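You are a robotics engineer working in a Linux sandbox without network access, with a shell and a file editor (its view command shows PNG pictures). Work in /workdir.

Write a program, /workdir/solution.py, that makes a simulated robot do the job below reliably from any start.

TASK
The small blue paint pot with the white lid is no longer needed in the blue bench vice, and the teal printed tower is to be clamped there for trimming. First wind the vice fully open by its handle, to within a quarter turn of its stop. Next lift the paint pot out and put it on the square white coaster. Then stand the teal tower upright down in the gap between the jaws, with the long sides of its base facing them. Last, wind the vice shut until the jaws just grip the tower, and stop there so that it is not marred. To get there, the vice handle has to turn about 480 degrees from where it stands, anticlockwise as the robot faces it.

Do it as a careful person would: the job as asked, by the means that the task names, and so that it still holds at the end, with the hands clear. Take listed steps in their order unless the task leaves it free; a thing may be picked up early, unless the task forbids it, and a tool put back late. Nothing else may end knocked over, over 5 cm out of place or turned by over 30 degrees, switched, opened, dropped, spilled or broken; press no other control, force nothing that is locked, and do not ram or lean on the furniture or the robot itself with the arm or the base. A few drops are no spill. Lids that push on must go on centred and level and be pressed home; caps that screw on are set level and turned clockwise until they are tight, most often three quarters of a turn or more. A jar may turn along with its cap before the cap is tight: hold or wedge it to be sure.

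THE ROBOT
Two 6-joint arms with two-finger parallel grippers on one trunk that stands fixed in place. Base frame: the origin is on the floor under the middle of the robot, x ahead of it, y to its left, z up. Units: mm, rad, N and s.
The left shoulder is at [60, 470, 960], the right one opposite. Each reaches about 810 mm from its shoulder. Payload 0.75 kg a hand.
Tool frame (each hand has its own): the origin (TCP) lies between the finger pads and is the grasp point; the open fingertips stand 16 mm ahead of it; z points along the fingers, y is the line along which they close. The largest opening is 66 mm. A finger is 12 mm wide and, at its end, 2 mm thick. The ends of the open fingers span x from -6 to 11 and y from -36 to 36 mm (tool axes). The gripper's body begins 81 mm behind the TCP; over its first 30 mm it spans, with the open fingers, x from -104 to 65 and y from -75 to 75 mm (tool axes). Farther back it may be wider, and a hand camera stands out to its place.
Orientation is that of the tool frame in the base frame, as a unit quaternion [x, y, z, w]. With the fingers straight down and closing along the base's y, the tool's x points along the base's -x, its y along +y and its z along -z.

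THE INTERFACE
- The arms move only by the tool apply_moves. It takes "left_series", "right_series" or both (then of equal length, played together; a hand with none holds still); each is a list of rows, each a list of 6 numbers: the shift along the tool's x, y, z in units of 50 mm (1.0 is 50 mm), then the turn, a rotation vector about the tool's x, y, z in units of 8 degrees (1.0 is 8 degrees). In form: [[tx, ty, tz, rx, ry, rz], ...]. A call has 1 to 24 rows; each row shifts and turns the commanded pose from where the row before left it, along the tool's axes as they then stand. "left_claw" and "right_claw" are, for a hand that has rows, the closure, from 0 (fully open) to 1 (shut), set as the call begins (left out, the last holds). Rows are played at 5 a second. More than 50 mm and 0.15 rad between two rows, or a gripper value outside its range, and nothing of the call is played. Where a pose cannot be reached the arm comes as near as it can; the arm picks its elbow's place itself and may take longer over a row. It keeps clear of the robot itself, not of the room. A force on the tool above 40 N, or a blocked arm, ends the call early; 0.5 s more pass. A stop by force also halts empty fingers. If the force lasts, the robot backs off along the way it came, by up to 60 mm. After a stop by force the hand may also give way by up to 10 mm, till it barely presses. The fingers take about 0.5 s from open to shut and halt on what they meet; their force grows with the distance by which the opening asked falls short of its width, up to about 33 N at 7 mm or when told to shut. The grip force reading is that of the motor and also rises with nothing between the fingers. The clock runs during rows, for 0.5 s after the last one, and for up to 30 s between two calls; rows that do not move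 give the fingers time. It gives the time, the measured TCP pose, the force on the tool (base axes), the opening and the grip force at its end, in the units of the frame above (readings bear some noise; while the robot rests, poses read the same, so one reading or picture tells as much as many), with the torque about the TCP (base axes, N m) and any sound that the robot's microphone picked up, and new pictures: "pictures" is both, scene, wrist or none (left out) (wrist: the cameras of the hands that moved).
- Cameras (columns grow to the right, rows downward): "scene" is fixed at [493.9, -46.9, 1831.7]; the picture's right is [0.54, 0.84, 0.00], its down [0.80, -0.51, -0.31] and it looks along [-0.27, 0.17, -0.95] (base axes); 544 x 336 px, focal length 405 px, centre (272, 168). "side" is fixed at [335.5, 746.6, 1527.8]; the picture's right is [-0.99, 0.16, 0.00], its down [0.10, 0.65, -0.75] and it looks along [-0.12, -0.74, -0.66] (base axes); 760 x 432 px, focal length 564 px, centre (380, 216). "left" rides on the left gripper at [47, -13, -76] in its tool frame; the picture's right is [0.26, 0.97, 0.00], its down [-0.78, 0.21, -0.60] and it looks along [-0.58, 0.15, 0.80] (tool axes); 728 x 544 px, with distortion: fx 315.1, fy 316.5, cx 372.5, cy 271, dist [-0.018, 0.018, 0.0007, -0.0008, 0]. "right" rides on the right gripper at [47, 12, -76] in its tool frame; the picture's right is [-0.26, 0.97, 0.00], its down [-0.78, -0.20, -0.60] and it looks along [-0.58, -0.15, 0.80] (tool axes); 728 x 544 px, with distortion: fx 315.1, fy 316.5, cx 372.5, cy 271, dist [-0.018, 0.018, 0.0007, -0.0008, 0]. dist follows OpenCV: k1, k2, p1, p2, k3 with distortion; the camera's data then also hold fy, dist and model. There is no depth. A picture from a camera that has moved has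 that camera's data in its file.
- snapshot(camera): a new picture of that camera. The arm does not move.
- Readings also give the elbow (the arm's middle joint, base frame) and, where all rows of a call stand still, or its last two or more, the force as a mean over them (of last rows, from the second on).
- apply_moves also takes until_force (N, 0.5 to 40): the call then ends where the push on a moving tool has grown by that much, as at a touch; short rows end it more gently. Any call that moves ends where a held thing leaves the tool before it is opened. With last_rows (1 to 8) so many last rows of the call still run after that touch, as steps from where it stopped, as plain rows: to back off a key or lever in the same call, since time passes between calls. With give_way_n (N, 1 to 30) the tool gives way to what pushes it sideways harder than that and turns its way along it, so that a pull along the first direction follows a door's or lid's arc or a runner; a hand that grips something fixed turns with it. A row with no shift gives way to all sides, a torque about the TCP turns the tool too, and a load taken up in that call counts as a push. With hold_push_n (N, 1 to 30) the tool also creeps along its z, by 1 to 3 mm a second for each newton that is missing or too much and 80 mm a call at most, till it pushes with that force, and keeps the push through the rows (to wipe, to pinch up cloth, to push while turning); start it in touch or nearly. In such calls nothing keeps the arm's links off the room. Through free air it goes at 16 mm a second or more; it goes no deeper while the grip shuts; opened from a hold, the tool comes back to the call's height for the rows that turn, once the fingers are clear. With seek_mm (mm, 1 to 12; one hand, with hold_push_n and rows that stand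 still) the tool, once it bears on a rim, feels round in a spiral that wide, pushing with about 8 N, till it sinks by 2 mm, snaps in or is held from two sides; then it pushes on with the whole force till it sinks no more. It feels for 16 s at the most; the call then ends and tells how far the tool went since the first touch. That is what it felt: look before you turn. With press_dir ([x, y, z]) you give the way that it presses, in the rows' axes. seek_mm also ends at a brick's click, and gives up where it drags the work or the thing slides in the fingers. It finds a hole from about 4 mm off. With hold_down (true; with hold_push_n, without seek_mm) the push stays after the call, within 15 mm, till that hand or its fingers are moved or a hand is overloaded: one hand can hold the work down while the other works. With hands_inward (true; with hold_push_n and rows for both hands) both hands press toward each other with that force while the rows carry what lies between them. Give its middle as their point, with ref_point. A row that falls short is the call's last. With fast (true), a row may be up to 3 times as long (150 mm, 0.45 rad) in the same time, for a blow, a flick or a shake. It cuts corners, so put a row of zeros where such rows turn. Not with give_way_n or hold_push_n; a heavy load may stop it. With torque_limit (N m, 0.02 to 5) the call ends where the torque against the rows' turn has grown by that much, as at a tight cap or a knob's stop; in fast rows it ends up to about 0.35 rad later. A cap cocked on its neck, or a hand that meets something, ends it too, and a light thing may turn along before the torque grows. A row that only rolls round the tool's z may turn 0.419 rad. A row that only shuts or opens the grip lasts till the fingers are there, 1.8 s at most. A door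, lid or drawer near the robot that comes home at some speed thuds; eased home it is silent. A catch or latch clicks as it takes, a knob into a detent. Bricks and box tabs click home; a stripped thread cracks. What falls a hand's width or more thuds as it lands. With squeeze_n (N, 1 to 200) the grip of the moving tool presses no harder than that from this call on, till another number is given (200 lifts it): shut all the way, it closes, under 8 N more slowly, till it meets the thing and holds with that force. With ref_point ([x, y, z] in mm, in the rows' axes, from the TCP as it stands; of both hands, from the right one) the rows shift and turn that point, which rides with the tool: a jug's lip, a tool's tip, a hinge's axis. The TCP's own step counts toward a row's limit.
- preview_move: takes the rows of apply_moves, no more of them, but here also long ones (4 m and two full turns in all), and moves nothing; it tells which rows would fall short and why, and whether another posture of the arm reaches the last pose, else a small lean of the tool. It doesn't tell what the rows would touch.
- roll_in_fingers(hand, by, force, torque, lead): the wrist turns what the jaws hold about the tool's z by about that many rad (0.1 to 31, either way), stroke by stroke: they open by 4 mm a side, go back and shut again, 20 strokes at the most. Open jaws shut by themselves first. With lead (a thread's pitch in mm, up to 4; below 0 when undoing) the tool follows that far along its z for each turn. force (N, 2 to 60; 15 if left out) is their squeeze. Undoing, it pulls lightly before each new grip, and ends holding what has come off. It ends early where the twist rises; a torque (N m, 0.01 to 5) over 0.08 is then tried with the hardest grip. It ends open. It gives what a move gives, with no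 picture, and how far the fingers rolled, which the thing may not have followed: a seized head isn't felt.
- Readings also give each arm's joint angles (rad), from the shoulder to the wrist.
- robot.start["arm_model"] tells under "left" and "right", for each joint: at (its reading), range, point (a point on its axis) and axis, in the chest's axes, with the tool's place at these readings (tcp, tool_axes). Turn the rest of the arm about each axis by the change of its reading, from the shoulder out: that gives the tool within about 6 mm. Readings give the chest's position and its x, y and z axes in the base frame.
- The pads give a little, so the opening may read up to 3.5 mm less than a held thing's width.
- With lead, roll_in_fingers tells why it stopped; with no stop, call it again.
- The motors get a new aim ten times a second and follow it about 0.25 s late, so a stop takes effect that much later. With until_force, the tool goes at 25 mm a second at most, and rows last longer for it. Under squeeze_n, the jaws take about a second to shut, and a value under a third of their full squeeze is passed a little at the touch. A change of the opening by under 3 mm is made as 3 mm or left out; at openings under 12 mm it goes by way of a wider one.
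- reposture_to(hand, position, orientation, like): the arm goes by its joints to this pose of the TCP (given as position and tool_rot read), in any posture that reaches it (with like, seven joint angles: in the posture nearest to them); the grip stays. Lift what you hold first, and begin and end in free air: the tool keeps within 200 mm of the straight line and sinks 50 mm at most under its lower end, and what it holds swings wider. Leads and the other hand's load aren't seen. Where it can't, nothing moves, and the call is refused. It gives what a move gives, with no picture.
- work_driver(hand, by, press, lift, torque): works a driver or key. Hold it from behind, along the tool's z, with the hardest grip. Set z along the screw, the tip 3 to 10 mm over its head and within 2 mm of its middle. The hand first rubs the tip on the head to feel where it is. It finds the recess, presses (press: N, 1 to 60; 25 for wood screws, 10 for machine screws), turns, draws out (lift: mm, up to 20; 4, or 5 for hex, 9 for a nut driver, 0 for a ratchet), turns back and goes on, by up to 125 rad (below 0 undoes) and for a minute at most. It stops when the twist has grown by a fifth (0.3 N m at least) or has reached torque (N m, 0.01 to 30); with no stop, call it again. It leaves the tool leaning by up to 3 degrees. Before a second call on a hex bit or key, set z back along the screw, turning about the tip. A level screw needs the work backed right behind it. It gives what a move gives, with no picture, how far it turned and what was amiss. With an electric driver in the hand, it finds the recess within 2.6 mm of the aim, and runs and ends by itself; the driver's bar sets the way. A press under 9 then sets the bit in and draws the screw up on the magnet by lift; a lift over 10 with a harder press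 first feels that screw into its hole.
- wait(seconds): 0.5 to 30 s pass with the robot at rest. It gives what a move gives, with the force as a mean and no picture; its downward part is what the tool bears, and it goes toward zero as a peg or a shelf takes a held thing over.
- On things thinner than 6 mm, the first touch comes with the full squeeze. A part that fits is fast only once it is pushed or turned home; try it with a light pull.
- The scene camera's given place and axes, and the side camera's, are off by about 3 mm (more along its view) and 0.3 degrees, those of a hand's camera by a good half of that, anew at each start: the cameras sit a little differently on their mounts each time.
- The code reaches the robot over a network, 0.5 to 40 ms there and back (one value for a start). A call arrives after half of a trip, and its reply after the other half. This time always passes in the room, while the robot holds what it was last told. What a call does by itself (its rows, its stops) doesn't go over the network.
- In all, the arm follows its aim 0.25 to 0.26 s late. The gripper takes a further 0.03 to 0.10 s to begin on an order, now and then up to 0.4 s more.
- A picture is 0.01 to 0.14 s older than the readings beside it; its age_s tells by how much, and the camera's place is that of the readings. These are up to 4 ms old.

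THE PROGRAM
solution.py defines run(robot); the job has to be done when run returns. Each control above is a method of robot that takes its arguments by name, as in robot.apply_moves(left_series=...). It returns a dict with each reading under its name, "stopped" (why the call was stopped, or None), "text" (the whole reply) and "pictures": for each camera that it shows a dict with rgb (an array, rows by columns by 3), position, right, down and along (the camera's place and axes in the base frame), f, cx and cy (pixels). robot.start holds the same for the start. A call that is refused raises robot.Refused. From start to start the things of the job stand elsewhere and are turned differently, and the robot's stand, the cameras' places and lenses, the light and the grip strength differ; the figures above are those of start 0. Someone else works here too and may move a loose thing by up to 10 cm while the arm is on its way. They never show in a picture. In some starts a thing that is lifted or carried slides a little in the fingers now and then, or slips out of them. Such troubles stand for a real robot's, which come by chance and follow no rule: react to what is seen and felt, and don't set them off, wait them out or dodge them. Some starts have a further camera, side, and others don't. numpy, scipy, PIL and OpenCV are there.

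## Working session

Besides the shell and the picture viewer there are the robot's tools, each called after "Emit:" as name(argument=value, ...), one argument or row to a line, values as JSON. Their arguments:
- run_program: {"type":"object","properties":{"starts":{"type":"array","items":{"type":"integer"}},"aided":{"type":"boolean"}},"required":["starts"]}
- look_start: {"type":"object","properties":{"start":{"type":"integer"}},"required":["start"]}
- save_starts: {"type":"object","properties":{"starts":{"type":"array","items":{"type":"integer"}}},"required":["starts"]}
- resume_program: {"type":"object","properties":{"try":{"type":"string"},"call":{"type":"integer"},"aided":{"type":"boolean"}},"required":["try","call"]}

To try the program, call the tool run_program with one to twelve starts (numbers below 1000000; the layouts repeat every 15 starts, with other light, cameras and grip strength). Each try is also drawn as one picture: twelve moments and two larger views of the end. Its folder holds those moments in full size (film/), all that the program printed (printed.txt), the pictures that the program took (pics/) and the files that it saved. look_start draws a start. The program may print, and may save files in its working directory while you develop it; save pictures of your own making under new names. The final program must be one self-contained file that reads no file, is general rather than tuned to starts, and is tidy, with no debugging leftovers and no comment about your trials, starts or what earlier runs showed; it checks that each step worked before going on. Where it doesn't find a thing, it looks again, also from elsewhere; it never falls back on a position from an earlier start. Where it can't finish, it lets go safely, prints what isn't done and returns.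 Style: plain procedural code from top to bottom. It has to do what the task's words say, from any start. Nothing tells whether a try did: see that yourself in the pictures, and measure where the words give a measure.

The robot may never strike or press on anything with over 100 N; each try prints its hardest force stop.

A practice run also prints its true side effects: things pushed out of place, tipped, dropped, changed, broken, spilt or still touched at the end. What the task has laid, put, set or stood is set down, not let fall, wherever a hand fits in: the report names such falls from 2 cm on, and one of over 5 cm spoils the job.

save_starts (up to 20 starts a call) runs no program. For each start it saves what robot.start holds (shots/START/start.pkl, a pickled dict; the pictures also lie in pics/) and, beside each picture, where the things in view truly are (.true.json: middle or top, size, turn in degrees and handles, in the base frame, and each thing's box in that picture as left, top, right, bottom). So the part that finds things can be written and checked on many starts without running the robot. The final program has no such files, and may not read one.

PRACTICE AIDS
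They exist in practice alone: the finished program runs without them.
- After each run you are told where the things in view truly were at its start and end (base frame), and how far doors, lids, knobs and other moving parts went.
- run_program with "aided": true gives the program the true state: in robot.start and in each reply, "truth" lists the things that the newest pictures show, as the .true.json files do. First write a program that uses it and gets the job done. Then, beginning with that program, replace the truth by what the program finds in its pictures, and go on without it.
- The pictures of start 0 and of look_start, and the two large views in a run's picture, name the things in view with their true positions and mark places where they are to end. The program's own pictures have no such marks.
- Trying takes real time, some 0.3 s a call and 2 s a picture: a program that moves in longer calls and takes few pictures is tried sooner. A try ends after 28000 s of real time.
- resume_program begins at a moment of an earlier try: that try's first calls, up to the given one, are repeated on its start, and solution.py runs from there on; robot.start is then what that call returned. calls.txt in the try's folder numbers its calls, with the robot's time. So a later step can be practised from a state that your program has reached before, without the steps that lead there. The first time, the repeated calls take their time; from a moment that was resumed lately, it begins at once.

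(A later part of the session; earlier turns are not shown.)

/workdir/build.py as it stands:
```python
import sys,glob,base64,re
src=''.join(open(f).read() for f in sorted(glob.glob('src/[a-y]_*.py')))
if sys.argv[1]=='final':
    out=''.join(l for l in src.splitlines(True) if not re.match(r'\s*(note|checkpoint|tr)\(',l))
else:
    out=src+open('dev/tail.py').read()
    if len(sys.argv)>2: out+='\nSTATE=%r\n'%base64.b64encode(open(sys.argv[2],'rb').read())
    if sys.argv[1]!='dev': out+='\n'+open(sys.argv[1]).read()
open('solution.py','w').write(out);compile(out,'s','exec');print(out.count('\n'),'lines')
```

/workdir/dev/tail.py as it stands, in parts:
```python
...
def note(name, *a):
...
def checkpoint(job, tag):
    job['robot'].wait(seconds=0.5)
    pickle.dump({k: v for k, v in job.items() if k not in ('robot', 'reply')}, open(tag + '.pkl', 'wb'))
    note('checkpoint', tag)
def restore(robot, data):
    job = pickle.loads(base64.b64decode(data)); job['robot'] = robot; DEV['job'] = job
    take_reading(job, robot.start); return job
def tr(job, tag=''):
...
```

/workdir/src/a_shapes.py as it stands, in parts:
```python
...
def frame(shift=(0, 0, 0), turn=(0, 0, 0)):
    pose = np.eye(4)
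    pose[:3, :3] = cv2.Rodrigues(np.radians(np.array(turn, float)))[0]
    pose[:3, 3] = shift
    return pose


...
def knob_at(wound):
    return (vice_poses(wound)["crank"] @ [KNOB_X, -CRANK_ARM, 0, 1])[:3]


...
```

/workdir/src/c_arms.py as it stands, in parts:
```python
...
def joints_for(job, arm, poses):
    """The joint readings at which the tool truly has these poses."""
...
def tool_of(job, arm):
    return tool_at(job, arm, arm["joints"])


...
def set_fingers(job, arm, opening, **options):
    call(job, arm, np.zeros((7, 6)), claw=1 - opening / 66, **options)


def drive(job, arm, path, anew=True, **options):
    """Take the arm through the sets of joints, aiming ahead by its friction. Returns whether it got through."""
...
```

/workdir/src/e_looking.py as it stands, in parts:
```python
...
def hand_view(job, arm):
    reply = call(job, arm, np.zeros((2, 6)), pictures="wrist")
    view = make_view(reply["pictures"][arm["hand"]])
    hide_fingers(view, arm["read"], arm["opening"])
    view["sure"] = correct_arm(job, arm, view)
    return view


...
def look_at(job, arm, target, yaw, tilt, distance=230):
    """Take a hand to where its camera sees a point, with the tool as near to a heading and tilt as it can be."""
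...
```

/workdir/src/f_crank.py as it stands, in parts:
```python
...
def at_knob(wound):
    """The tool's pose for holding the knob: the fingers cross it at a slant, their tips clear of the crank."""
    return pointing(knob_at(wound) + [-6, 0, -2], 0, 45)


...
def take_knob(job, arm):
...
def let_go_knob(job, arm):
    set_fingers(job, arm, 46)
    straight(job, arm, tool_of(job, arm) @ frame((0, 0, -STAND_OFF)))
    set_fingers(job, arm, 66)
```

```bash
cd /workdir && cat src/e_looking.py src/f_crank.py src/g_carry.py dev/tail.py dev/x1.py dev/x3.py
```

```text
# ---------------------------------------------------------------- looking

def in_camera(view, poses):
    return {name: inverse(view["camera"]) @ pose for name, pose in poses.items()}


def all_but(job, name):
    """Poses of everything that is known to be on the bench, save one thing."""
    return {key: pose for key, pose in {**vice_poses(job["wound"]), **job["things"]}.items() if key != name}


def correct_arm(job, arm, view):
    """Fit the vice in a hand's picture, and learn from it how far the arm's readings are off."""
    mount = inverse(arm["read"]) @ view["given"]

    def camera_for(errors):
        return tool_at(job, arm, arm["joints"], errors) @ shifted(mount, errors[6:9])

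    view["camera"] = expected = camera_for(arm["errors"])
    arm["doubt"] = arm["doubt"] + np.diag(ERROR_DRIFT ** 2)
    _, effect = slopes(lambda errors: difference(camera_for(errors), expected), arm["errors"])
    spread = effect @ arm["doubt"] @ effect.T + np.diag(VIEW_SPREAD ** 2)
    scene = all_but(job, None)
    if arm["held"] is not None:
        scene[arm["held"]] = tool_of(job, arm) @ arm["grip"]

    def place(x, _):
        return {name: inverse(nudged(expected, x)) @ pose for name, pose in scene.items()}

    def vice_pixel(x):
        return project(view, carry(place(x, view)["vice"], np.array([[0.0, 0, 70]])))[0]

    if support(view, place(np.zeros(6), view), ("vice", "jaw"))[0] < 40:
        return False
    _, pixel_slopes = slopes(vice_pixel, np.zeros(6))
    pixel_spread = pixel_slopes @ spread @ pixel_slopes.T
    reach = int(np.clip(3.5 * np.sqrt(pixel_spread.diagonal().max()), 4, 70))
    shift, _, _ = best_cover(view, {"blue": evidence_of(view)["blue"]}, in_camera(view, vice_poses(job["wound"])), reach)
    first = spread @ pixel_slopes.T @ np.linalg.solve(pixel_spread + 9 * np.eye(2), shift)
    reaches = [r for r in (14, 14, 10, 10) if r < reach] + [7, 5, 3, 2.5]
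    x, information = fit([view], ("vice", "jaw"), place, first, spread, reaches)
    seen, share = support(view, place(x, view), ("vice", "jaw"))
    note("vice", arm["hand"], view, place(x, view), "seen %.0f share %.2f" % (seen, share), x, "reach", reach)
    if seen < 40 or share < 0.6:
        return False
    gain = arm["doubt"] @ effect.T @ inverse(spread)
    arm["errors"] = arm["errors"] + gain @ x
    arm["doubt"] = arm["doubt"] - gain @ (spread - inverse(inverse(spread) + information)) @ gain.T
    view["camera"] = nudged(expected, x)
    return True


def hand_view(job, arm):
    reply = call(job, arm, np.zeros((2, 6)), pictures="wrist")
    view = make_view(reply["pictures"][arm["hand"]])
    hide_fingers(view, arm["read"], arm["opening"])
    view["sure"] = correct_arm(job, arm, view)
    return view


def fixed_views(job):
    views = []
    for name in job["cameras"]:
        views.append(make_view(job["robot"].snapshot(camera=name)["pictures"][name]))
        views[-1]["camera"] = job["cameras"][name]
    return views


def survey(job):
    """Find the vice with the fixed cameras, and those cameras from the vice. Returns their views."""
    views = fixed_views(job)
    bench, share = find_bench(views)
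    if share < 0.5:
        return None
    job["bench"] = bench
    for name, view in zip(job["cameras"], views):
        given = inverse(bench) @ view["given"]
        x, _ = fit([view], ("vice", "jaw"), lambda x, _: vice_in(inverse(nudged(given, x)), job["wound"]),
                   np.zeros(6), [3, 3, 4, 0.3, 0.3, 0.3], (4, 3, 2))
        job["cameras"][name] = view["camera"] = nudged(given, x)
    return views


def sighted(job, view, name, guess):
    """A thing's pose if the picture has it near a guess, else None."""
    if (inverse(view["camera"]) @ guess)[2, 3] < 40:
        return None
    pixel = project(view, (inverse(view["camera"]) @ guess)[None, :3, 3])[0]
    reach = int(4 + 15 * view["lens"][0, 0] / np.linalg.norm(guess[:3, 3] - view["camera"][:3, 3]))
    _, _, slid = place_by_colour(view, view["camera"], evidence_of(view), lambda p: {name: p}, guess, pixel, reach)
    fits = [refine([view], name, first, all_but(job, name), freedom(name, first)) for first in (guess, slid)
            if np.linalg.norm(first[:3, 3] - guess[:3, 3]) < 40]
    pose, seen, share = max(fits, key=lambda f: f[1] * (f[2] - 0.4))
    note(name, "", view, in_camera(view, {name: pose}), "seen %.0f share %.2f" % (seen, share), difference(pose, guess))
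    return pose if seen > 15 and share > 0.6 else None


def locate(job, name, views):
    """Bring a thing's pose up to date from pictures. Returns whether they show it."""
    for view in views:
        pose = sighted(job, view, name, job["things"][name]) if name in job["things"] else None
        if pose is None:
            pose = search(view, name, all_but(job, name))
            note(name, "search", view, {} if pose is None else in_camera(view, {name: pose}), pose is not None and pose[:3, 3])
        if pose is not None:
            job["things"][name] = pose
            return True
    return False


def look_at(job, arm, target, yaw, tilt, distance=230):
    """Take a hand to where its camera sees a point, with the tool as near to a heading and tilt as it can be."""
    mount = job["mounts"][arm["hand"]]
    sight = np.array([-0.27, 0, 0.96])
    ways = np.array(list(itertools.product(range(-90, 91, 15), range(-45, 46, 15), (0, 40, 90, 150))))
    tools = np.array([pointing(target, yaw + turn, tilt + lean) @ frame(-mount[:3, 3] - sight * (distance + farther))
                      for turn, lean, farther in ways])
    joints = joints_for(job, arm, tools)
    costs = abs(ways) @ [1 / 30, 1 / 15, 1 / 30] + np.maximum(0, 15 - slack(arm, joints)) / 3
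    usable = [k for k in np.argsort(costs) if slack(arm, joints[k]) > 4][:60]
    if not usable:
        return None
    costs = costs[usable] + np.maximum(0, 45 - room_along(job, arm, joints[usable])) / 3
    travel(job, arm, joints[usable[costs.argmin()]])
    return hand_view(job, arm)


# ---------------------------------------------------------------- the handle

def at_knob(wound):
    """The tool's pose for holding the knob: the fingers cross it at a slant, their tips clear of the crank."""
    return pointing(knob_at(wound) + [-6, 0, -2], 0, 45)


def crank_arm(job):
    circle = np.array([at_knob(wound) for wound in range(0, 360, 30)])
    return max(job["arms"].values(), key=lambda arm: min(slack(arm, joints_for(job, arm, circle)).min(), 25)
               - abs(arm["shoulder"][1] - job["bench"][1, 3]) / 50)


def read_handle(job, views, within):
    """Bring the handle's turn up to date from pictures. Returns whether they show it."""
    wound, backing = find_wound(views, [view["camera"] for view in views], job["things"], job["wound"], within)
    note("crank", "", views[0], in_camera(views[0], vice_poses(wound)), "wound %.1f backing %.0f" % (wound, backing))
    if backing > 12:
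        job["wound"] = wound
    return backing > 12


def take_knob(job, arm):
    travel(job, arm, joints_for(job, arm, at_knob(job["wound"]) @ frame((0, 0, -STAND_OFF))))
    read_handle(job, [hand_view(job, arm)], 15)
    straight(job, arm, at_knob(job["wound"]) @ frame((0, 0, -35)), claw=0.3)
    straight(job, arm, at_knob(job["wound"]), 8)
    settle(job, arm, at_knob(job["wound"]))
    set_fingers(job, arm, 0, squeeze_n=15)
    note("knob", arm["opening"], difference(tool_of(job, arm), at_knob(job["wound"])))
    return 8 < arm["opening"] < 22


def turn_knob(job, arm, to, step=10):
    """Wind with the knob in the fingers. Returns whether it got there."""
    while abs(to - job["wound"]) > 0.1:
        end = job["wound"] + np.clip(to - job["wound"], -6 * step, 6 * step)
        turns = np.linspace(job["wound"], end, int(np.ceil(abs(end - job["wound"]) / step)) + 1)[1:]
        through = drive(job, arm, joints_for(job, arm, np.array([at_knob(wound) for wound in turns])), anew=False)
        _, y, z = tool_of(job, arm)[:3, 3] - [0, 0, SPINDLE_Z - 4]
        behind = (end - np.degrees(np.arctan2(-z, -y)) + 180) % 360 - 180
        note("turn", "%.0f behind %.1f r %.1f" % (end, behind, np.hypot(y, z)), arm["opening"], job["reply"][arm["hand"] + "_force"])
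        job["wound"] = end
        if not through or arm["opening"] < 6 or abs(behind) > 30:
            job["wound"] = end - behind
            return False
    return True


def let_go_knob(job, arm):
    set_fingers(job, arm, 46)
    straight(job, arm, tool_of(job, arm) @ frame((0, 0, -STAND_OFF)))
    set_fingers(job, arm, 66)


# ---------------------------------------------------------------- carrying

def width_in(name, grip):
    """How wide a thing is between the fingers."""
    return np.ptp(carry(grip, SHAPES[name][0]["corners"])[:, 1])


def check_grip(job, arm, view):
    """Whether the hand still has its load. Finds how far that has slid or swung between the fingers."""
    name, grip = arm["held"], arm["grip"]
    if abs(arm["opening"] - width_in(name, grip) + 2) > 7:
        return False
    to_camera = inverse(view["given"]) @ arm["read"] @ frame(-arm["errors"][6:9])
    others = in_camera(view, all_but(job, name))
    fits = []
    for swing in (0, -15, 15, -35, 35):
        def place(x, _):
            return {**others, name: to_camera @ frame(x[:3], x[3:]) @ grip}

        x, _ = fit([view], (name,), place, [0, 0, 0, 0, swing, 0], [8, 1.5, 8, 1.5, 15, 1.5], (24, 16, 10, 7, 5, 3, 2.5))
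        seen, share = support(view, place(x, view), (name,))
        fits.append((share * min(1, seen / 40), x))
        note("held", name, view, {name: place(x, view)[name]}, "seen %.0f share %.2f" % (seen, share), x, arm["opening"])
        if fits[-1][0] > 0.75:
            break
    share, x = max(fits, key=lambda f: f[0])
    if share > 0.5:
        arm["grip"] = frame(x[:3], x[3:]) @ grip
    return True


def has_moved(pose, before):
    change = difference(pose, before)
    return np.linalg.norm(change[:3]) > 15 or np.linalg.norm(change[3:]) > 20


def pick_up(job, arm, name, grip):
    """Take a thing with this grip and lift it. Returns whether the hand has it."""
    planned = job["things"][name]
    travel(job, arm, joints_for(job, arm, planned @ grip @ frame((0, 0, -STAND_OFF))))
    for back in (30, 0):
        if not locate(job, name, [hand_view(job, arm)]) or has_moved(job["things"][name], planned):
            return False
        straight(job, arm, job["things"][name] @ grip @ frame((0, 0, -back)), 8)
    settle(job, arm, job["things"][name] @ grip)
    set_fingers(job, arm, 0, squeeze_n=20)
    arm["held"], arm["grip"] = name, inverse(tool_of(job, arm)) @ job["things"].pop(name)
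    arm["grip"][1, 3] = 0
    note("gripped", name, arm["opening"], difference(arm["grip"], inverse(grip)))
    straight(job, arm, shifted(tool_of(job, arm), (0, 0, LIFT)), 10)
    return check_grip(job, arm, hand_view(job, arm))


def put_down(job, arm, place):
    name = arm["held"]
    travel(job, arm, joints_for(job, arm, shifted(place @ inverse(arm["grip"]), (0, 0, LIFT))))
    for height in (LIFT, 15):
        tool = shifted(place @ inverse(arm["grip"]), (0, 0, height))
        straight(job, arm, tool, 8)
        settle(job, arm, tool)
        if not check_grip(job, arm, hand_view(job, arm)):
            return False
    straight(job, arm, shifted(place @ inverse(arm["grip"]), (0, 0, 4)), 4)
    settle(job, arm, shifted(place @ inverse(arm["grip"]), (0, 0, 4)))
    straight(job, arm, shifted(place @ inverse(arm["grip"]), (0, 0, -4)), 2)
    note("down", difference(tool_of(job, arm) @ arm["grip"], place), job["reply"][arm["hand"] + "_force"])
    job["things"][name], arm["held"] = place, None
    set_fingers(job, arm, 66)
    straight(job, arm, tool_of(job, arm) @ frame((0, 0, -STAND_OFF)), 8)
    return locate(job, name, [hand_view(job, arm)])


# ---- dev only
import pickle, time, base64
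np.set_printoptions(precision=1, suppress=True, linewidth=220)
DEV = dict(ims=[], job=None, n=0)
def _draw(v, poses, names, text, size=300):
    e = visible_edges(v, poses, names) if poses else dict(pixel=np.zeros((0, 2)), rim=[])
    if len(e['pixel']):
        lo, hi = e['pixel'].min(0), e['pixel'].max(0); c = (lo + hi) / 2; w = max(60, int((hi - lo).max() * 1.15 + 30))
    else: c = np.array(v['rgb'].shape[1::-1]) / 2; w = v['rgb'].shape[1]
    s = size / w; M = np.array([[s, 0, size / 2 - s * c[0]], [0, s, size / 2 - s * c[1]]])
    im = (255 * (v['rgb'] / 255.) ** .75).astype(np.uint8); im[v['hidden'] > 0, 0] //= 2
    im = cv2.warpAffine(im, M, (size, size), flags=cv2.INTER_CUBIC if s > 1 else cv2.INTER_AREA)
    for u, r in zip(e['pixel'], e['rim']):
        cv2.circle(im, tuple(((M[:, :2] @ u + M[:, 2]) * 8).astype(int)), 6, (255, 0, 0) if r else (0, 255, 0), -1, cv2.LINE_AA, 3)
    cv2.putText(im, text, (3, 14), 0, .45, (255, 255, 0), 1)
    return im[..., ::-1]
def note(name, *a):
    job = DEV['job']; t = job['reply']['clock'] if job and 'reply' in job else 0
    if len(a) > 2 and isinstance(a[1], dict) and 'rgb' in a[1]:
        tag, view, poses = a[:3]; a = (tag,) + a[3:]
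        names = [n for n in poses if (n in ('vice', 'jaw') if name == 'vice' else n == 'crank' if name == 'crank' else True)]
        try: cv2.imwrite('n%03d.jpg' % DEV['n'], _draw(view, poses, names, '%d %s %s' % (DEV['n'], name, ' '.join(x for x in a if isinstance(x, str)))))
        except Exception as e: a += (repr(e),)
        name = '#%d %s' % (DEV['n'], name); DEV['n'] += 1
    with open('log.txt', 'a') as f: print('%6.1f' % t, name, *[round(x, 1) if isinstance(x, float) else x for x in a], file=f)
def checkpoint(job, tag):
    job['robot'].wait(seconds=0.5)
    pickle.dump({k: v for k, v in job.items() if k not in ('robot', 'reply')}, open(tag + '.pkl', 'wb'))
    note('checkpoint', tag)
def restore(robot, data):
    job = pickle.loads(base64.b64decode(data)); job['robot'] = robot; DEV['job'] = job
    take_reading(job, robot.start); return job
def tr(job, tag=''):
    out = {}
    for c in job['cameras']:
        for t in job['robot'].snapshot(camera=c).get('truth') or []: out[t['name']] = t
    s = []
    for k, t in out.items():
        if k.split()[-1] in ('handle', 'jaw'): s.append('%s %.2f' % (k.split()[-1], t['now']))
        if k.split()[-1] in ('pot', 'tower', 'coaster'): s.append('%s %s tilt %s yaw %s' % (k.split()[-1], t['centre'], t['tilt'], t['yaw']))
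    note('TRUTH', tag, ' | '.join(s))
_call = call
def call(job, arm, rows, claw=None, **options):
    r = _call(job, arm, rows, claw, **options)
    if r['stopped'] or 'reach' in r['text'] or 'sound' in r['text'] or 'short' in r['text']: note('STOP', arm['hand'], r['stopped'], '|', r['text'][:260].replace('\n', ' '), [l for l in r['text'].split('\n') if 'sound' in l])
    return r
def begin(robot):
    start = robot.start
    job = dict(robot=robot, arms={hand: make_arm(start, hand) for hand in HANDS}, wound=TO_OPEN, things={},
               cameras={name: None for name in start["pictures"] if name not in HANDS})
    DEV['job'] = job
    take_reading(job, start)
    job["mounts"] = {hand: inverse(job["arms"][hand]["read"]) @ make_view(start["pictures"][hand])["given"] for hand in HANDS}
    return job
def run(robot):
    job=begin(robot)
    job['bench']=frame((3000,0,0))
    for arm in job['arms'].values(): park(job,arm)
    views=survey(job);note('bench',difference(job['bench'],np.eye(4)))
    for name in('pot','tower','coaster'): locate(job,name,views)
    read_handle(job,views,60)
    arm=crank_arm(job);side=np.sign(arm['shoulder'][1])
    look_at(job,arm,[-10,0,70],-50*side,20)
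    look_at(job,arm,[-70,0,60],0,45)
    take_knob(job,arm);tr(job)
    turn_knob(job,arm,10);tr(job)
    let_go_knob(job,arm)
    v=look_at(job,arm,[-70,0,60],0,45);read_handle(job,[v],40);tr(job)
    checkpoint(job,'open')
    for name in('pot','tower'):
        c,a,g,p=best_move(job,name,job['things'][name],*goal_places(job,name));note('plan',c,a['hand'],g[:3,3])
        if a is not arm: park(job,arm);arm=a;side=np.sign(arm['shoulder'][1]);look_at(job,arm,[-10,0,70],-50*side,20);look_at(job,arm,[-70,0,60],0,45)
        ok=pick_up(job,arm,name,g);tr(job,ok)
        if not ok: return
        ok=put_down(job,arm,p);tr(job,ok)
        checkpoint(job,name)
def T(job):
    t={x['name'].split()[-1]:x for x in job['reply']['truth']};return t
def run(robot):
    job=restore(robot,STATE);L,R=job['arms']['left'],job['arms']['right']
    job['things']['tower']=frame((-12,-2,107))
    look_at(job,R,[-12,0,100],90,50,190)
    look_at(job,L,[-70,0,60],0,45)
    take_knob(job,L);w=job['wound'];tr(job)
    def pose(w,ry,lead):
        p=at_knob(w);p[1,3]*=ry/60
        p[2,3]=max(p[2,3]-lead*max(0,np.cos(np.radians(w-35))),-4);return p
    w=120
    for turn,(sq,ry,lead) in enumerate(((15,60,0),(8,66,0),(8,60,10))):
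        note('params',sq,ry,lead);set_fingers(job,L,0,squeeze_n=sq)
        for k in range(12 if turn<2 else 10):
            ok=drive(job,L,joints_for(job,L,np.array([pose(w+j,ry,lead) for j in(10,20,30)])),anew=False);w+=30
            t=T(job);now=t['handle']['now']
            note('t',w,'lag %.1f'%(w-now),'hand-knob',tool_of(job,L)[:3,3]-knob_at(now),'z %.1f'%tool_of(job,L)[2,3],L['opening'],job['reply']['left_force'],t.get('tower',{}).get('centre'),t.get('tower',{}).get('tilt'))
            if not ok:return
    job['wound']=w;checkpoint(job,'near')
```

```bash
cd /workdir && cat dev/x4.py && ls runs runs/007_start11 | head -80 && tail -40 runs/009_start11/log.txt && cat runs/009_start11/printed.txt | tail -20
```

```text
def T(job):
    t={x['name'].split()[-1]:x for x in job['reply']['truth']};return t
def run(robot):
    job=begin(robot)
    job['bench']=frame((3000,0,0))
    for arm in job['arms'].values(): park(job,arm)
    views=survey(job)
    for name in('pot','tower','coaster'): locate(job,name,views)
    L=arm=crank_arm(job);side=np.sign(arm['shoulder'][1]);h=L['hand']
    look_at(job,arm,[-10,0,70],-50*side,20)
    look_at(job,arm,[-70,0,60],0,45)
    take_knob(job,arm)
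    def pose(w,ry,lead,d):
        p=at_knob(w);p[1,3]*=ry/60
        p[2,3]=max(p[2,3]-lead*max(0,d*np.cos(np.radians(w-35*d))),-4);return p
    for sq,ry,lead in ((7,60,0),(7,66,0),(7,60,10),(15,66,10),(3,63,5),(7,66,10)):
        set_fingers(job,L,0,squeeze_n=sq)
        for d in(-1,1):
            w=480 if d<0 else 90;rec=[]
            for k in range(13):
                ok=drive(job,L,joints_for(job,L,np.array([pose(w+j*d,ry,lead,d) for j in(10,20,30)])),anew=False);w+=30*d
                now=T(job)['handle']['now'];p=tool_of(job,L)[:3,3]
                rec.append((w,(w-now)*d,(p-knob_at(now))[2],p[2],L['opening'],job['reply'][h+'_force'][1],job['reply'][h+'_force'][2]))
                if not ok:
                    job['wound']=now;let_go_knob(job,L);take_knob(job,L);set_fingers(job,L,0,squeeze_n=sq)
            note('params',sq,ry,lead,d,'\n'+'\n'.join('%5s'%n+''.join('%6.0f'%x if n!='open' else '%6.1f'%x for x in r) for n,r in zip(('w','lag','roll','z','open','Fy','Fz'),zip(*rec))))
    job['wound']=480;let_go_knob(job,L)
runs:
002_start0
003_start0
004_start0
005_start0
005_start5
006_start0
006_start5
007_start11
008_start11
009_start11
010_start11

runs/007_start11:
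calls.txt
film
film.png
log.txt
n000.jpg
n001.jpg
n002.jpg
n003.jpg
n004.jpg
n005.jpg
n006.jpg
n007.jpg
n008.jpg
n009.jpg
n010.jpg
n011.jpg
n012.jpg
n013.jpg
n014.jpg
n015.jpg
n016.jpg
n017.jpg
n018.jpg
n019.jpg
n020.jpg
n021.jpg
n022.jpg
n023.jpg
n024.jpg
n025.jpg
n026.jpg
n027.jpg
n028.jpg
n029.jpg
n030.jpg
n031.jpg
n032.jpg
n033.jpg
n034.jpg
n035.jpg
n036.jpg
n037.jpg
n038.jpg
n039.jpg
n040.jpg
n041.jpg
n042.jpg
n043.jpg
n044.jpg
n045.jpg
n046.jpg
n047.jpg
n048.jpg
n049.jpg
open.pkl
pics
pot.pkl
printed.txt
solution.py
tower.pkl
 176.6 #0 vice right seen 452 share 0.74 [ 1.  -0.1  0.8  0.   0.4 -0. ] reach 17
 181.6 #1 vice left seen 342 share 0.89 [ 0.3  0.2 -0.5  0.2 -0.1  0.2] reach 10
 184.6 #2 vice left seen 195 share 0.97 [-0.7 -0.5  0.2 -0.   0.  -0.1] reach 7
 184.6 #3 crank  wound 110.9 backing 118
 193.8 knob 15.6 [-1.5  0.  -0.9  0.1  0.8 -0.1]
 193.8 TRUTH  handle 111.80 | pot [383.0, 260.0, 897.0] tilt 0 yaw -163.0 | coaster [380.0, 260.0, 863.0] tilt 0 yaw -180.0 | tower [334.0, 68.0, 967.0] tilt 0 yaw -90.0 | jaw 1.90
 193.8 params 15 60 0
 196.9 t 150 lag -2.9 hand-knob [-6.9 -0.8 -8.1] z 22.6 14.3 [0.6, -17.9, -10.3] [335.0, 68.0, 967.0] 0
 198.0 t 180 lag -4.0 hand-knob [-7.2 -0.8 -7.5] z 54.7 14.5 [2.1, -2.4, -14.0] [335.0, 68.0, 967.0] 0
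 199.2 t 210 lag 0.0 hand-knob [-7.6 -0.8 -7.7] z 80.3 14.5 [1.9, -2.5, -16.3] [336.0, 68.0, 967.0] 0
 200.3 t 240 lag 2.9 hand-knob [-7.2 -0.9 -5.4] z 103.0 14.7 [2.7, 15.5, -11.4] [336.0, 68.0, 967.0] 0
 201.5 t 270 lag 2.6 hand-knob [-7.4 -1.3 -2.6] z 115.3 15.4 [0.6, 20.2, -5.2] [337.0, 68.0, 967.0] 0
 202.7 t 300 lag 4.5 hand-knob [-7.4 -1.3 -5.5] z 106.7 15.0 [0.8, 23.7, -4.9] [337.0, 68.0, 967.0] 0
 203.8 t 330 lag 6.1 hand-knob [-7.6 -1.3 -6.9] z 86.4 14.3 [-1.9, 23.2, -0.3] [338.0, 68.0, 967.0] 0
 204.9 t 360 lag 9.7 hand-knob [-7.3 -1.3 -7.9] z 60.2 14.3 [-1.7, -2.0, 7.7] [338.0, 68.0, 967.0] 0
 206.6 t 390 lag 16.0 hand-knob [ -6.7  -0.9 -11.4] z 32.0 13.6 [-1.0, -13.9, 6.1] [338.0, 68.0, 967.0] 0
 207.9 STOP left stopped in row 3 (left hand): the force on the tool passed its limit at 48 N (the readings are from after the stop); the commanded pose is now the measured one | clock: 207.9 left_position: [189.3, 20.9, 878.1] left_tool_rot: [-0.006, 0.915, -0.031, 0.403] left_force: [5.9, 1.6, -14.2] left_ft_torque: [-0.35, 0.13, -0.65] left_gripper_width: 13.2 left_finger_force: 19.7 left_joint angles: [1.611, 0.511, 0.0, 1.702, -0. []
 207.9 t 420 lag 24.9 hand-knob [ -7.3  -1.3 -13.8] z 9.7 13.2 [5.9, 1.6, -14.2] [339.0, 68.0, 967.0] 0
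```

```bash
cd /workdir && cat shots/11/pics/*scene.true.json | python3 -c "
import json,sys
d=json.load(sys.stdin)
for t in (d if isinstance(d,list) else d.get('things',d)): print(t)
"; tail -8 runs/007_start11/calls.txt
```

```text
{'name': 'vice handle', 'centre': [218.0, 77.0, 907.0], 'handles': [[183.0, 100.0, 866.0]], 'moves': 'turns', 'axis': [1.0, 0.0, 0.0], 'pivot': [238.0, 70.0, 918.0], 'now': 480.0, 'shut_open': [0.0, 2400.0], 'box': [269, 139, 302, 168]}
{'name': 'settled paint pot', 'centre': [340.0, 75.0, 994.0], 'size': [40.0, 39.0, 63.0], 'yaw': -179.0, 'tilt': 74, 'foot_top_z': [966.0, 1022.0], 'box': [310, 159, 338, 181]}
{'name': 'blank coaster', 'centre': [380.0, 260.0, 863.0], 'size': [95.0, 95.0, 6.0], 'yaw': -180.0, 'tilt': 0, 'foot_top_z': [860.0, 866.0], 'box': [339, 110, 378, 150]}
{'name': 'stringy test tower', 'centre': [380.0, -140.0, 899.0], 'size': [50.0, 22.0, 78.0], 'yaw': -90.0, 'tilt': 0, 'foot_top_z': [860.0, 938.0], 'box': [289, 240, 304, 258]}
{'name': 'bench vice jaw gap', 'top': [325.0, 70.0, 928.0], 'size': [90.0, 38.0], 'yaw': -90.0}
{'name': 'vice jaw', 'centre': [319.0, 70.0, 928.0], 'moves': 'slides', 'axis': [1.0, 0.0, 0.0], 'now': 8.0, 'shut_open': [0.0, 40.0], 'box': [297, 148, 321, 186]}
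{'name': 'tarnished brass gear', 'centre': [350.0, -330.0, 867.0], 'size': [44.0, 44.0, 14.0], 'yaw': -180.0, 'tilt': 0, 'foot_top_z': [860.0, 874.0], 'box': [248, 296, 264, 313]}
{'name': 'polishing tumbler power switch', 'centre': [498.0, -285.0, 910.0], 'handles': [[493.0, -285.0, 912.0]], 'moves': 'turns', 'axis': [0.0, 1.0, 0.0], 'pivot': [512.0, -285.0, 903.0], 'now': -0.0, 'shut_open': [0.0, 44.0], 'box': [307, 314, 318, 323]}
{'name': 'extrusion offcut', 'centre': [550.0, 0.0, 870.0], 'size': [20.0, 100.0, 20.0], 'yaw': -180.0, 'tilt': 0, 'foot_top_z': [860.0, 880.0], 'box': [361, 217, 383, 251]}
{'name': 'wall hook', 'centre': [559.0, -130.0, 868.0], 'size': [70.0, 41.0, 16.0], 'yaw': -106.0, 'tilt': 0, 'foot_top_z': [860.0, 876.0], 'box': [349, 262, 368, 290]}
{'name': 'pencil', 'centre': [540.0, 290.0, 864.0], 'size': [172.0, 8.0, 8.0], 'yaw': -50.0, 'tilt': 0, 'foot_top_z': [860.0, 868.0], 'box': [404, 118, 420, 175]}
{'name': 'polishing tumbler timer dial', 'centre': [505.0, -338.0, 911.0], 'handles': [[503.0, -338.0, 913.0]], 'moves': 'turns', 'axis': [0.71, 0.0, -0.71], 'pivot': [512.0, -338.0, 903.0], 'now': 0.0, 'shut_open': [0.0, 120.0], 'box': [298, 331, 310, 336]}
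{'name': 'rough wood offcut', 'centre': [380.0, 500.0, 877.0], 'size': [45.0, 100.0, 35.0], 'yaw': -180.0, 'tilt': 0, 'foot_top_z': [860.0, 895.0], 'box': [380, 42, 411, 80]}
105 159.2 s apply_moves
106 161.2 s apply_moves
107 163.3 s apply_moves
108 166.6 s apply_moves
109 167.6 s apply_moves
110 167.8 s snapshot
111 167.8 s snapshot
112 168.9 s wait
```

```bash
cd /workdir && cat runs/010_start11/log.txt | sed -n 1,140p | cut -c1-120 | grep -v STOP | sed -n 40,120p
```

```text
   Fz    -9    -8   -17   -13    -7    -4    -4     1     9    10    -8   -11    -9
 118.7 params 7 60 10 -1 
    w   450   420   390   360   330   300   270   240   210   180   150   120    90
  lag     7     5     6    11     8     2     1     3     2     4     4     9     8
 roll    -7    -6    -3    -3    -1    -4    -6    -6    -8   -13   -17   -20   -12
    z    -9    -2    20    44    79   105   112   105    82    49    15    -9   -14
 open  14.3  14.5  15.2  15.4  15.8  15.0  14.3  14.3  14.1  13.2  12.3  11.7  13.2
   Fy    19    18    20    -2   -27   -21   -19   -20   -14    -3    16    20    19
   Fz    -1     0    -1   -13    -3    -1    -1    -2     1     8     6     0    -6
 135.1 params 7 60 10 1 
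    w   120   150   180   210   240   270   300   330   360   390   420   450   480
  lag    -2    -3    -5    -2     1     2     2     2    -1     2     0    -3    -2
 roll   -11   -12   -13   -12    -8    -5    -6    -8   -11   -14   -18   -13   -11
    z    -4    19    50    77   102   113   105    81    47    16   -12   -15    -4
 open  13.4  13.4  13.2  13.2  14.1  14.5  14.3  14.3  13.6  13.0  12.1  13.0  13.4
   Fy   -17   -18    -1    -8    13    18    20    18    -2    -4   -21   -19   -17
   Fz   -10   -10   -14   -17   -11    -4    -3     2     7     5    -8   -15   -11
 160.3 #7 vice left seen 207 share 0.97 [-0.3  0.2  0.2  0.   0.   0.1] reach 7
 160.3 #8 crank  wound 107.6 backing 121
 166.9 knob 14.7 [-0.1  1.2 -0.9  0.1 -0.   0.1]
 168.9 params 15 66 10 -1 
    w   450   420   390   360   330   300   270   240   210   180   150   120    90
  lag     5    -0    -3     4     4     4     1     0     1     3     4     7    18
 roll   -11    -8   -10   -14   -14   -13   -11    -8    -6    -7   -11   -14   -15
    z   -13    -2    20    40    71    94   107   103    83    55    21    -4   -14
 open  13.4  13.9  13.6  12.8  13.0  13.0  13.2  14.1  14.3  14.3  13.4  12.8  12.5
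   Fy    23    20    21     8   -21   -24   -24   -25   -27   -11    11    18   -10
   Fz    -4    -1    -2   -14    -9    -8    -7    -8    -4    11     8     3     2
 182.1 #9 vice left seen 158 share 0.79 [0.2 0.2 0.  0.1 0.  0.1] reach 7
 182.1 #10 crank  wound 206.0 backing 106
 188.5 knob 15.0 [ 0.3 -1.4 -1.4  0.1 -0.1 -0.6]
 201.3 params 15 66 10 1 
    w   120   150   180   210   240   270   300   330   360   390   420   450   480
  lag    -2   -13   -13     4     7     3    -1    -3    -5     1     2    -4    -7
 roll    -6   -13   -18   -18    -2    -4    -5    -5    -6    -9   -15   -15   -15
    z     1    27    54    67   104   114   104    80    47    19    -7   -17    -5
 open  14.3  13.0  12.1  11.9  15.4  14.5  14.5  14.3  14.3  13.9  12.5  12.3  12.3
   Fy   -19   -21   -19    -8    16    19    22    25     3     8   -20   -23   -17
   Fz    -8    -7   -19     5    -7    -5    -3     0     8    14    -6   -18   -14
 221.3 params 3 63 5 -1 
    w   450   420   390   360   330   300   270   240   210   180   150   120    90
  lag     6     3     4    10     8     2     2    -0    -2     1     4     6     4
 roll    -6    -5    -1    -2    -1    -4    -6    -4    -3    -4    -8   -11    -5
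    z    -7    -1    23    45    79   105   112   106    83    55    24    -2    -7
 open  14.3  14.7  15.4  15.6  16.1  14.7  14.5  14.7  15.2  15.0  14.3  14.1  14.7
   Fy    19    17    18     3   -25   -20   -19   -20   -22    -9    13    19    17
   Fz    -2     1    -1   -12    -4    -1    -1    -3    -5     8     5     2     0
 237.9 params 3 63 5 1 
    w   120   150   180   210   240   270   300   330   360   390   420   450   480
  lag    -2    -6   -10    -1     5     2     2    -1    -2     4     0    -4    -4
 roll    -7    -8   -14    -6    -1    -4    -3    -5    -7   -10   -14   -11    -8
    z     1    25    54    82   106   114   108    82    50    22    -8   -12    -0
 open  14.3  14.1  14.7  16.3  15.6  15.2  15.2  14.7  14.5  13.9  13.0  13.6  14.1
   Fy   -16   -18    -7   -12    16    17    19    11     4    -2   -21   -19   -17
   Fz    -8    -8   -13   -16    -5    -2    -2     2     2     8    -3    -6   -11
 257.3 params 7 66 10 -1 
    w   450   420   390   360   330   300   270   240   210   180   150   120    90
  lag     5     1    -1     5     5     4    -0    -4    -5    -4    -1     3     6
 roll    -6    -5    -8   -11   -10    -8    -6    -3    -1    -1    -6   -11    -8
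    z    -8     0    21    42    74   100   112   104    82    53    21    -3   -10
 open  14.3  14.5  14.3  13.4  13.9  14.1  14.3  15.0  15.8  15.6  14.3  13.4  14.1
   Fy    19    18    22     4   -21   -22   -20   -22   -22   -14     7    14    19
   Fz    -2     0     1   -13    -7    -4    -2    -6    -4     9     7     5    -4
 273.8 params 7 66 10 1 
    w   120   150   180   210   240   270   300   330   360   390   420   450   480
  lag    -5   -10   -14     0     6     2     1    -2    -8     2     2    -4    -6
 roll   -10   -13   -18    -7    -4    -5    -4    -5    -4   -12   -16   -14   -13
    z    -2    24    55    80   103   113   107    80    46    17    -9   -15    -4
 open  13.6  13.2  14.3  14.5  15.0  14.5  15.2  14.5  15.0  13.2  12.3  13.0  13.0
   Fy   -17   -19   -20   -12    16    18    21    22     7    -0   -19   -19   -17
   Fz    -9    -8   -16   -18    -4    -4    -3     0    10     8    -1    -9    -4
```

```bash
cd /workdir && cat > dev/x5.py <<'EOF'
def T(job):
    t={x['name'].split()[-1]:x for x in job['reply']['truth']};return t
def run(robot):
    job=restore(robot,STATE);L,R=job['arms']['left'],job['arms']['right']
    job['things']['tower']=frame((-12,-2,107))
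    look_at(job,R,[-12,0,100],90,50,190)
    look_at(job,L,[-70,0,60],0,45)
    take_knob(job,L);w=job['wound'];tr(job)
    def pose(w,ry=63,lead=5,d=1):
        p=at_knob(w);p[1,3]*=ry/60
        p[2,3]=max(p[2,3]+1-lead*max(0,d*np.cos(np.radians(w-35*d))),-1);return p
    w=120;set_fingers(job,L,0,squeeze_n=5)
    while w<2400:
        step=(10,20,30)
        ok=drive(job,L,joints_for(job,L,np.array([pose(w+j) for j in step])),anew=False);w+=30
        t=T(job);now=t['handle']['now']
        note('t',w,'lag %.1f'%(w-now),'hand-knob',tool_of(job,L)[:3,3]-knob_at(now),'z %.1f'%tool_of(job,L)[2,3],L['opening'],job['reply']['left_force'],t.get('tower',{}).get('centre'),t.get('tower',{}).get('tilt'),t.get('tower',{}).get('yaw'))
        if w in(1080,1440,1710):
            job['wound']=w;job['things']['tower']=frame((t['tower']['centre'][0]-346,-2,107));hand_view(job,R);checkpoint(job,'w%d'%w)
        if not ok or w-now>25:break
    job['wound']=now;hand_view(job,R);let_go_knob(job,L);tr(job)
EOF
python3 build.py dev/x5.py runs/007_start11/tower.pkl
```

```text
1159 lines
```

Emit:
resume_program(
  try="007_start11",
  call=112,
  aided=true,
)

```text
start 11: the program ran to its end; ended at 285 s after 84 calls; force stops 1, the hardest at 40 N; side effects: none; picture: runs/011_start11/film.png
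truly, at the start (base frame, mm): vice handle middle [218.0, 77.0, 907.0], turned to 480.0 degrees (shut 0.0, open 2400.0); settled paint pot middle [340.0, 75.0, 994.0], turned -179.0 degrees; blank coaster middle [380.0, 260.0, 863.0], turned -180.0 degrees; stringy test tower middle [380.0, -140.0, 899.0], turned -90.0 degrees; bench vice jaw gap top [325.0, 70.0, 928.0], turned -90.0 degrees; vice jaw middle [319.0, 70.0, 928.0], slid to 8.0 (shut 0.0, open 40.0); tarnished brass gear middle [350.0, -330.0, 867.0], turned -180.0 degrees; polishing tumbler power switch middle [498.0, -285.0, 910.0], turned to -0.0 degrees (shut 0.0, open 44.0); extrusion offcut middle [550.0, 0.0, 870.0], turned -180.0 degrees; wall hook middle [559.0, -130.0, 868.0], turned -106.0 degrees; pencil middle [540.0, 290.0, 864.0], turned -50.0 degrees; polishing tumbler timer dial middle [505.0, -338.0, 911.0], turned to 0.0 degrees (shut 0.0, open 120.0); rough wood offcut middle [380.0, 500.0, 877.0], turned -180.0 degrees
truly, at the end (base frame, mm): vice handle middle [238.0, 70.0, 931.0], turned to 1709.2 degrees (shut 0.0, open 2400.0); settled paint pot middle [383.0, 260.0, 897.0], turned -163.0 degrees; blank coaster middle [380.0, 260.0, 863.0], turned -180.0 degrees; stringy test tower middle [339.0, 68.0, 967.0], turned -90.0 degrees; bench vice jaw gap top [325.0, 70.0, 928.0], turned -90.0 degrees; vice jaw middle [339.0, 70.0, 928.0], slid to 28.5 (shut 0.0, open 40.0); extrusion offcut middle [550.0, 0.0, 870.0], turned -180.0 degrees; wall hook middle [559.0, -130.0, 868.0], turned -106.0 degrees; polishing tumbler power switch middle [498.0, -285.0, 910.0], turned to -0.0 degrees (shut 0.0, open 44.0); tarnished brass gear middle [350.0, -330.0, 867.0], turned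 -180.0 degrees; polishing tumbler timer dial middle [505.0, -338.0, 911.0], turned to 0.0 degrees (shut 0.0, open 120.0); drill bench third drawer middle [442.0, -283.0, 746.0], slid to 0.0 (shut 0.0, open 340.0); pencil middle [540.0, 290.0, 864.0], turned -50.0 degrees; printed bracket middle [700.0, -120.0, 885.0], turned -143.0 degrees; spring clamp middle [706.0, 169.0, 873.0], turned -160.0 degrees
truly, parts that move: vice handle turns from 0 (shut) to 2400 (open) degrees: 480 at the start, 110.7 to 1709.3 on the way, 1709.2 at the end; vice jaw slides from 0 (shut) to 40 (open) mm: 8 at the start, 1.8 to 28.5 on the way, 28.5 at the end; polishing tumbler power switch turns from 0 (shut) to 44 (open) degrees: -0 at the start, -0 to -0 on the way, -0 at the end; polishing tumbler timer dial turns from 0 (shut) to 120 (open) degrees: 0 at the start, 0 to 0 on the way, 0 at the end; drill bench third drawer slides from 0 (shut) to 340 (open) mm: 0 at the start, 0 to 0 on the way, 0 at the end; drill bench second drawer slides from 0 (shut) to 340 (open) mm: 0 at the start, 0 to 0 on the way, 0 at the end
```

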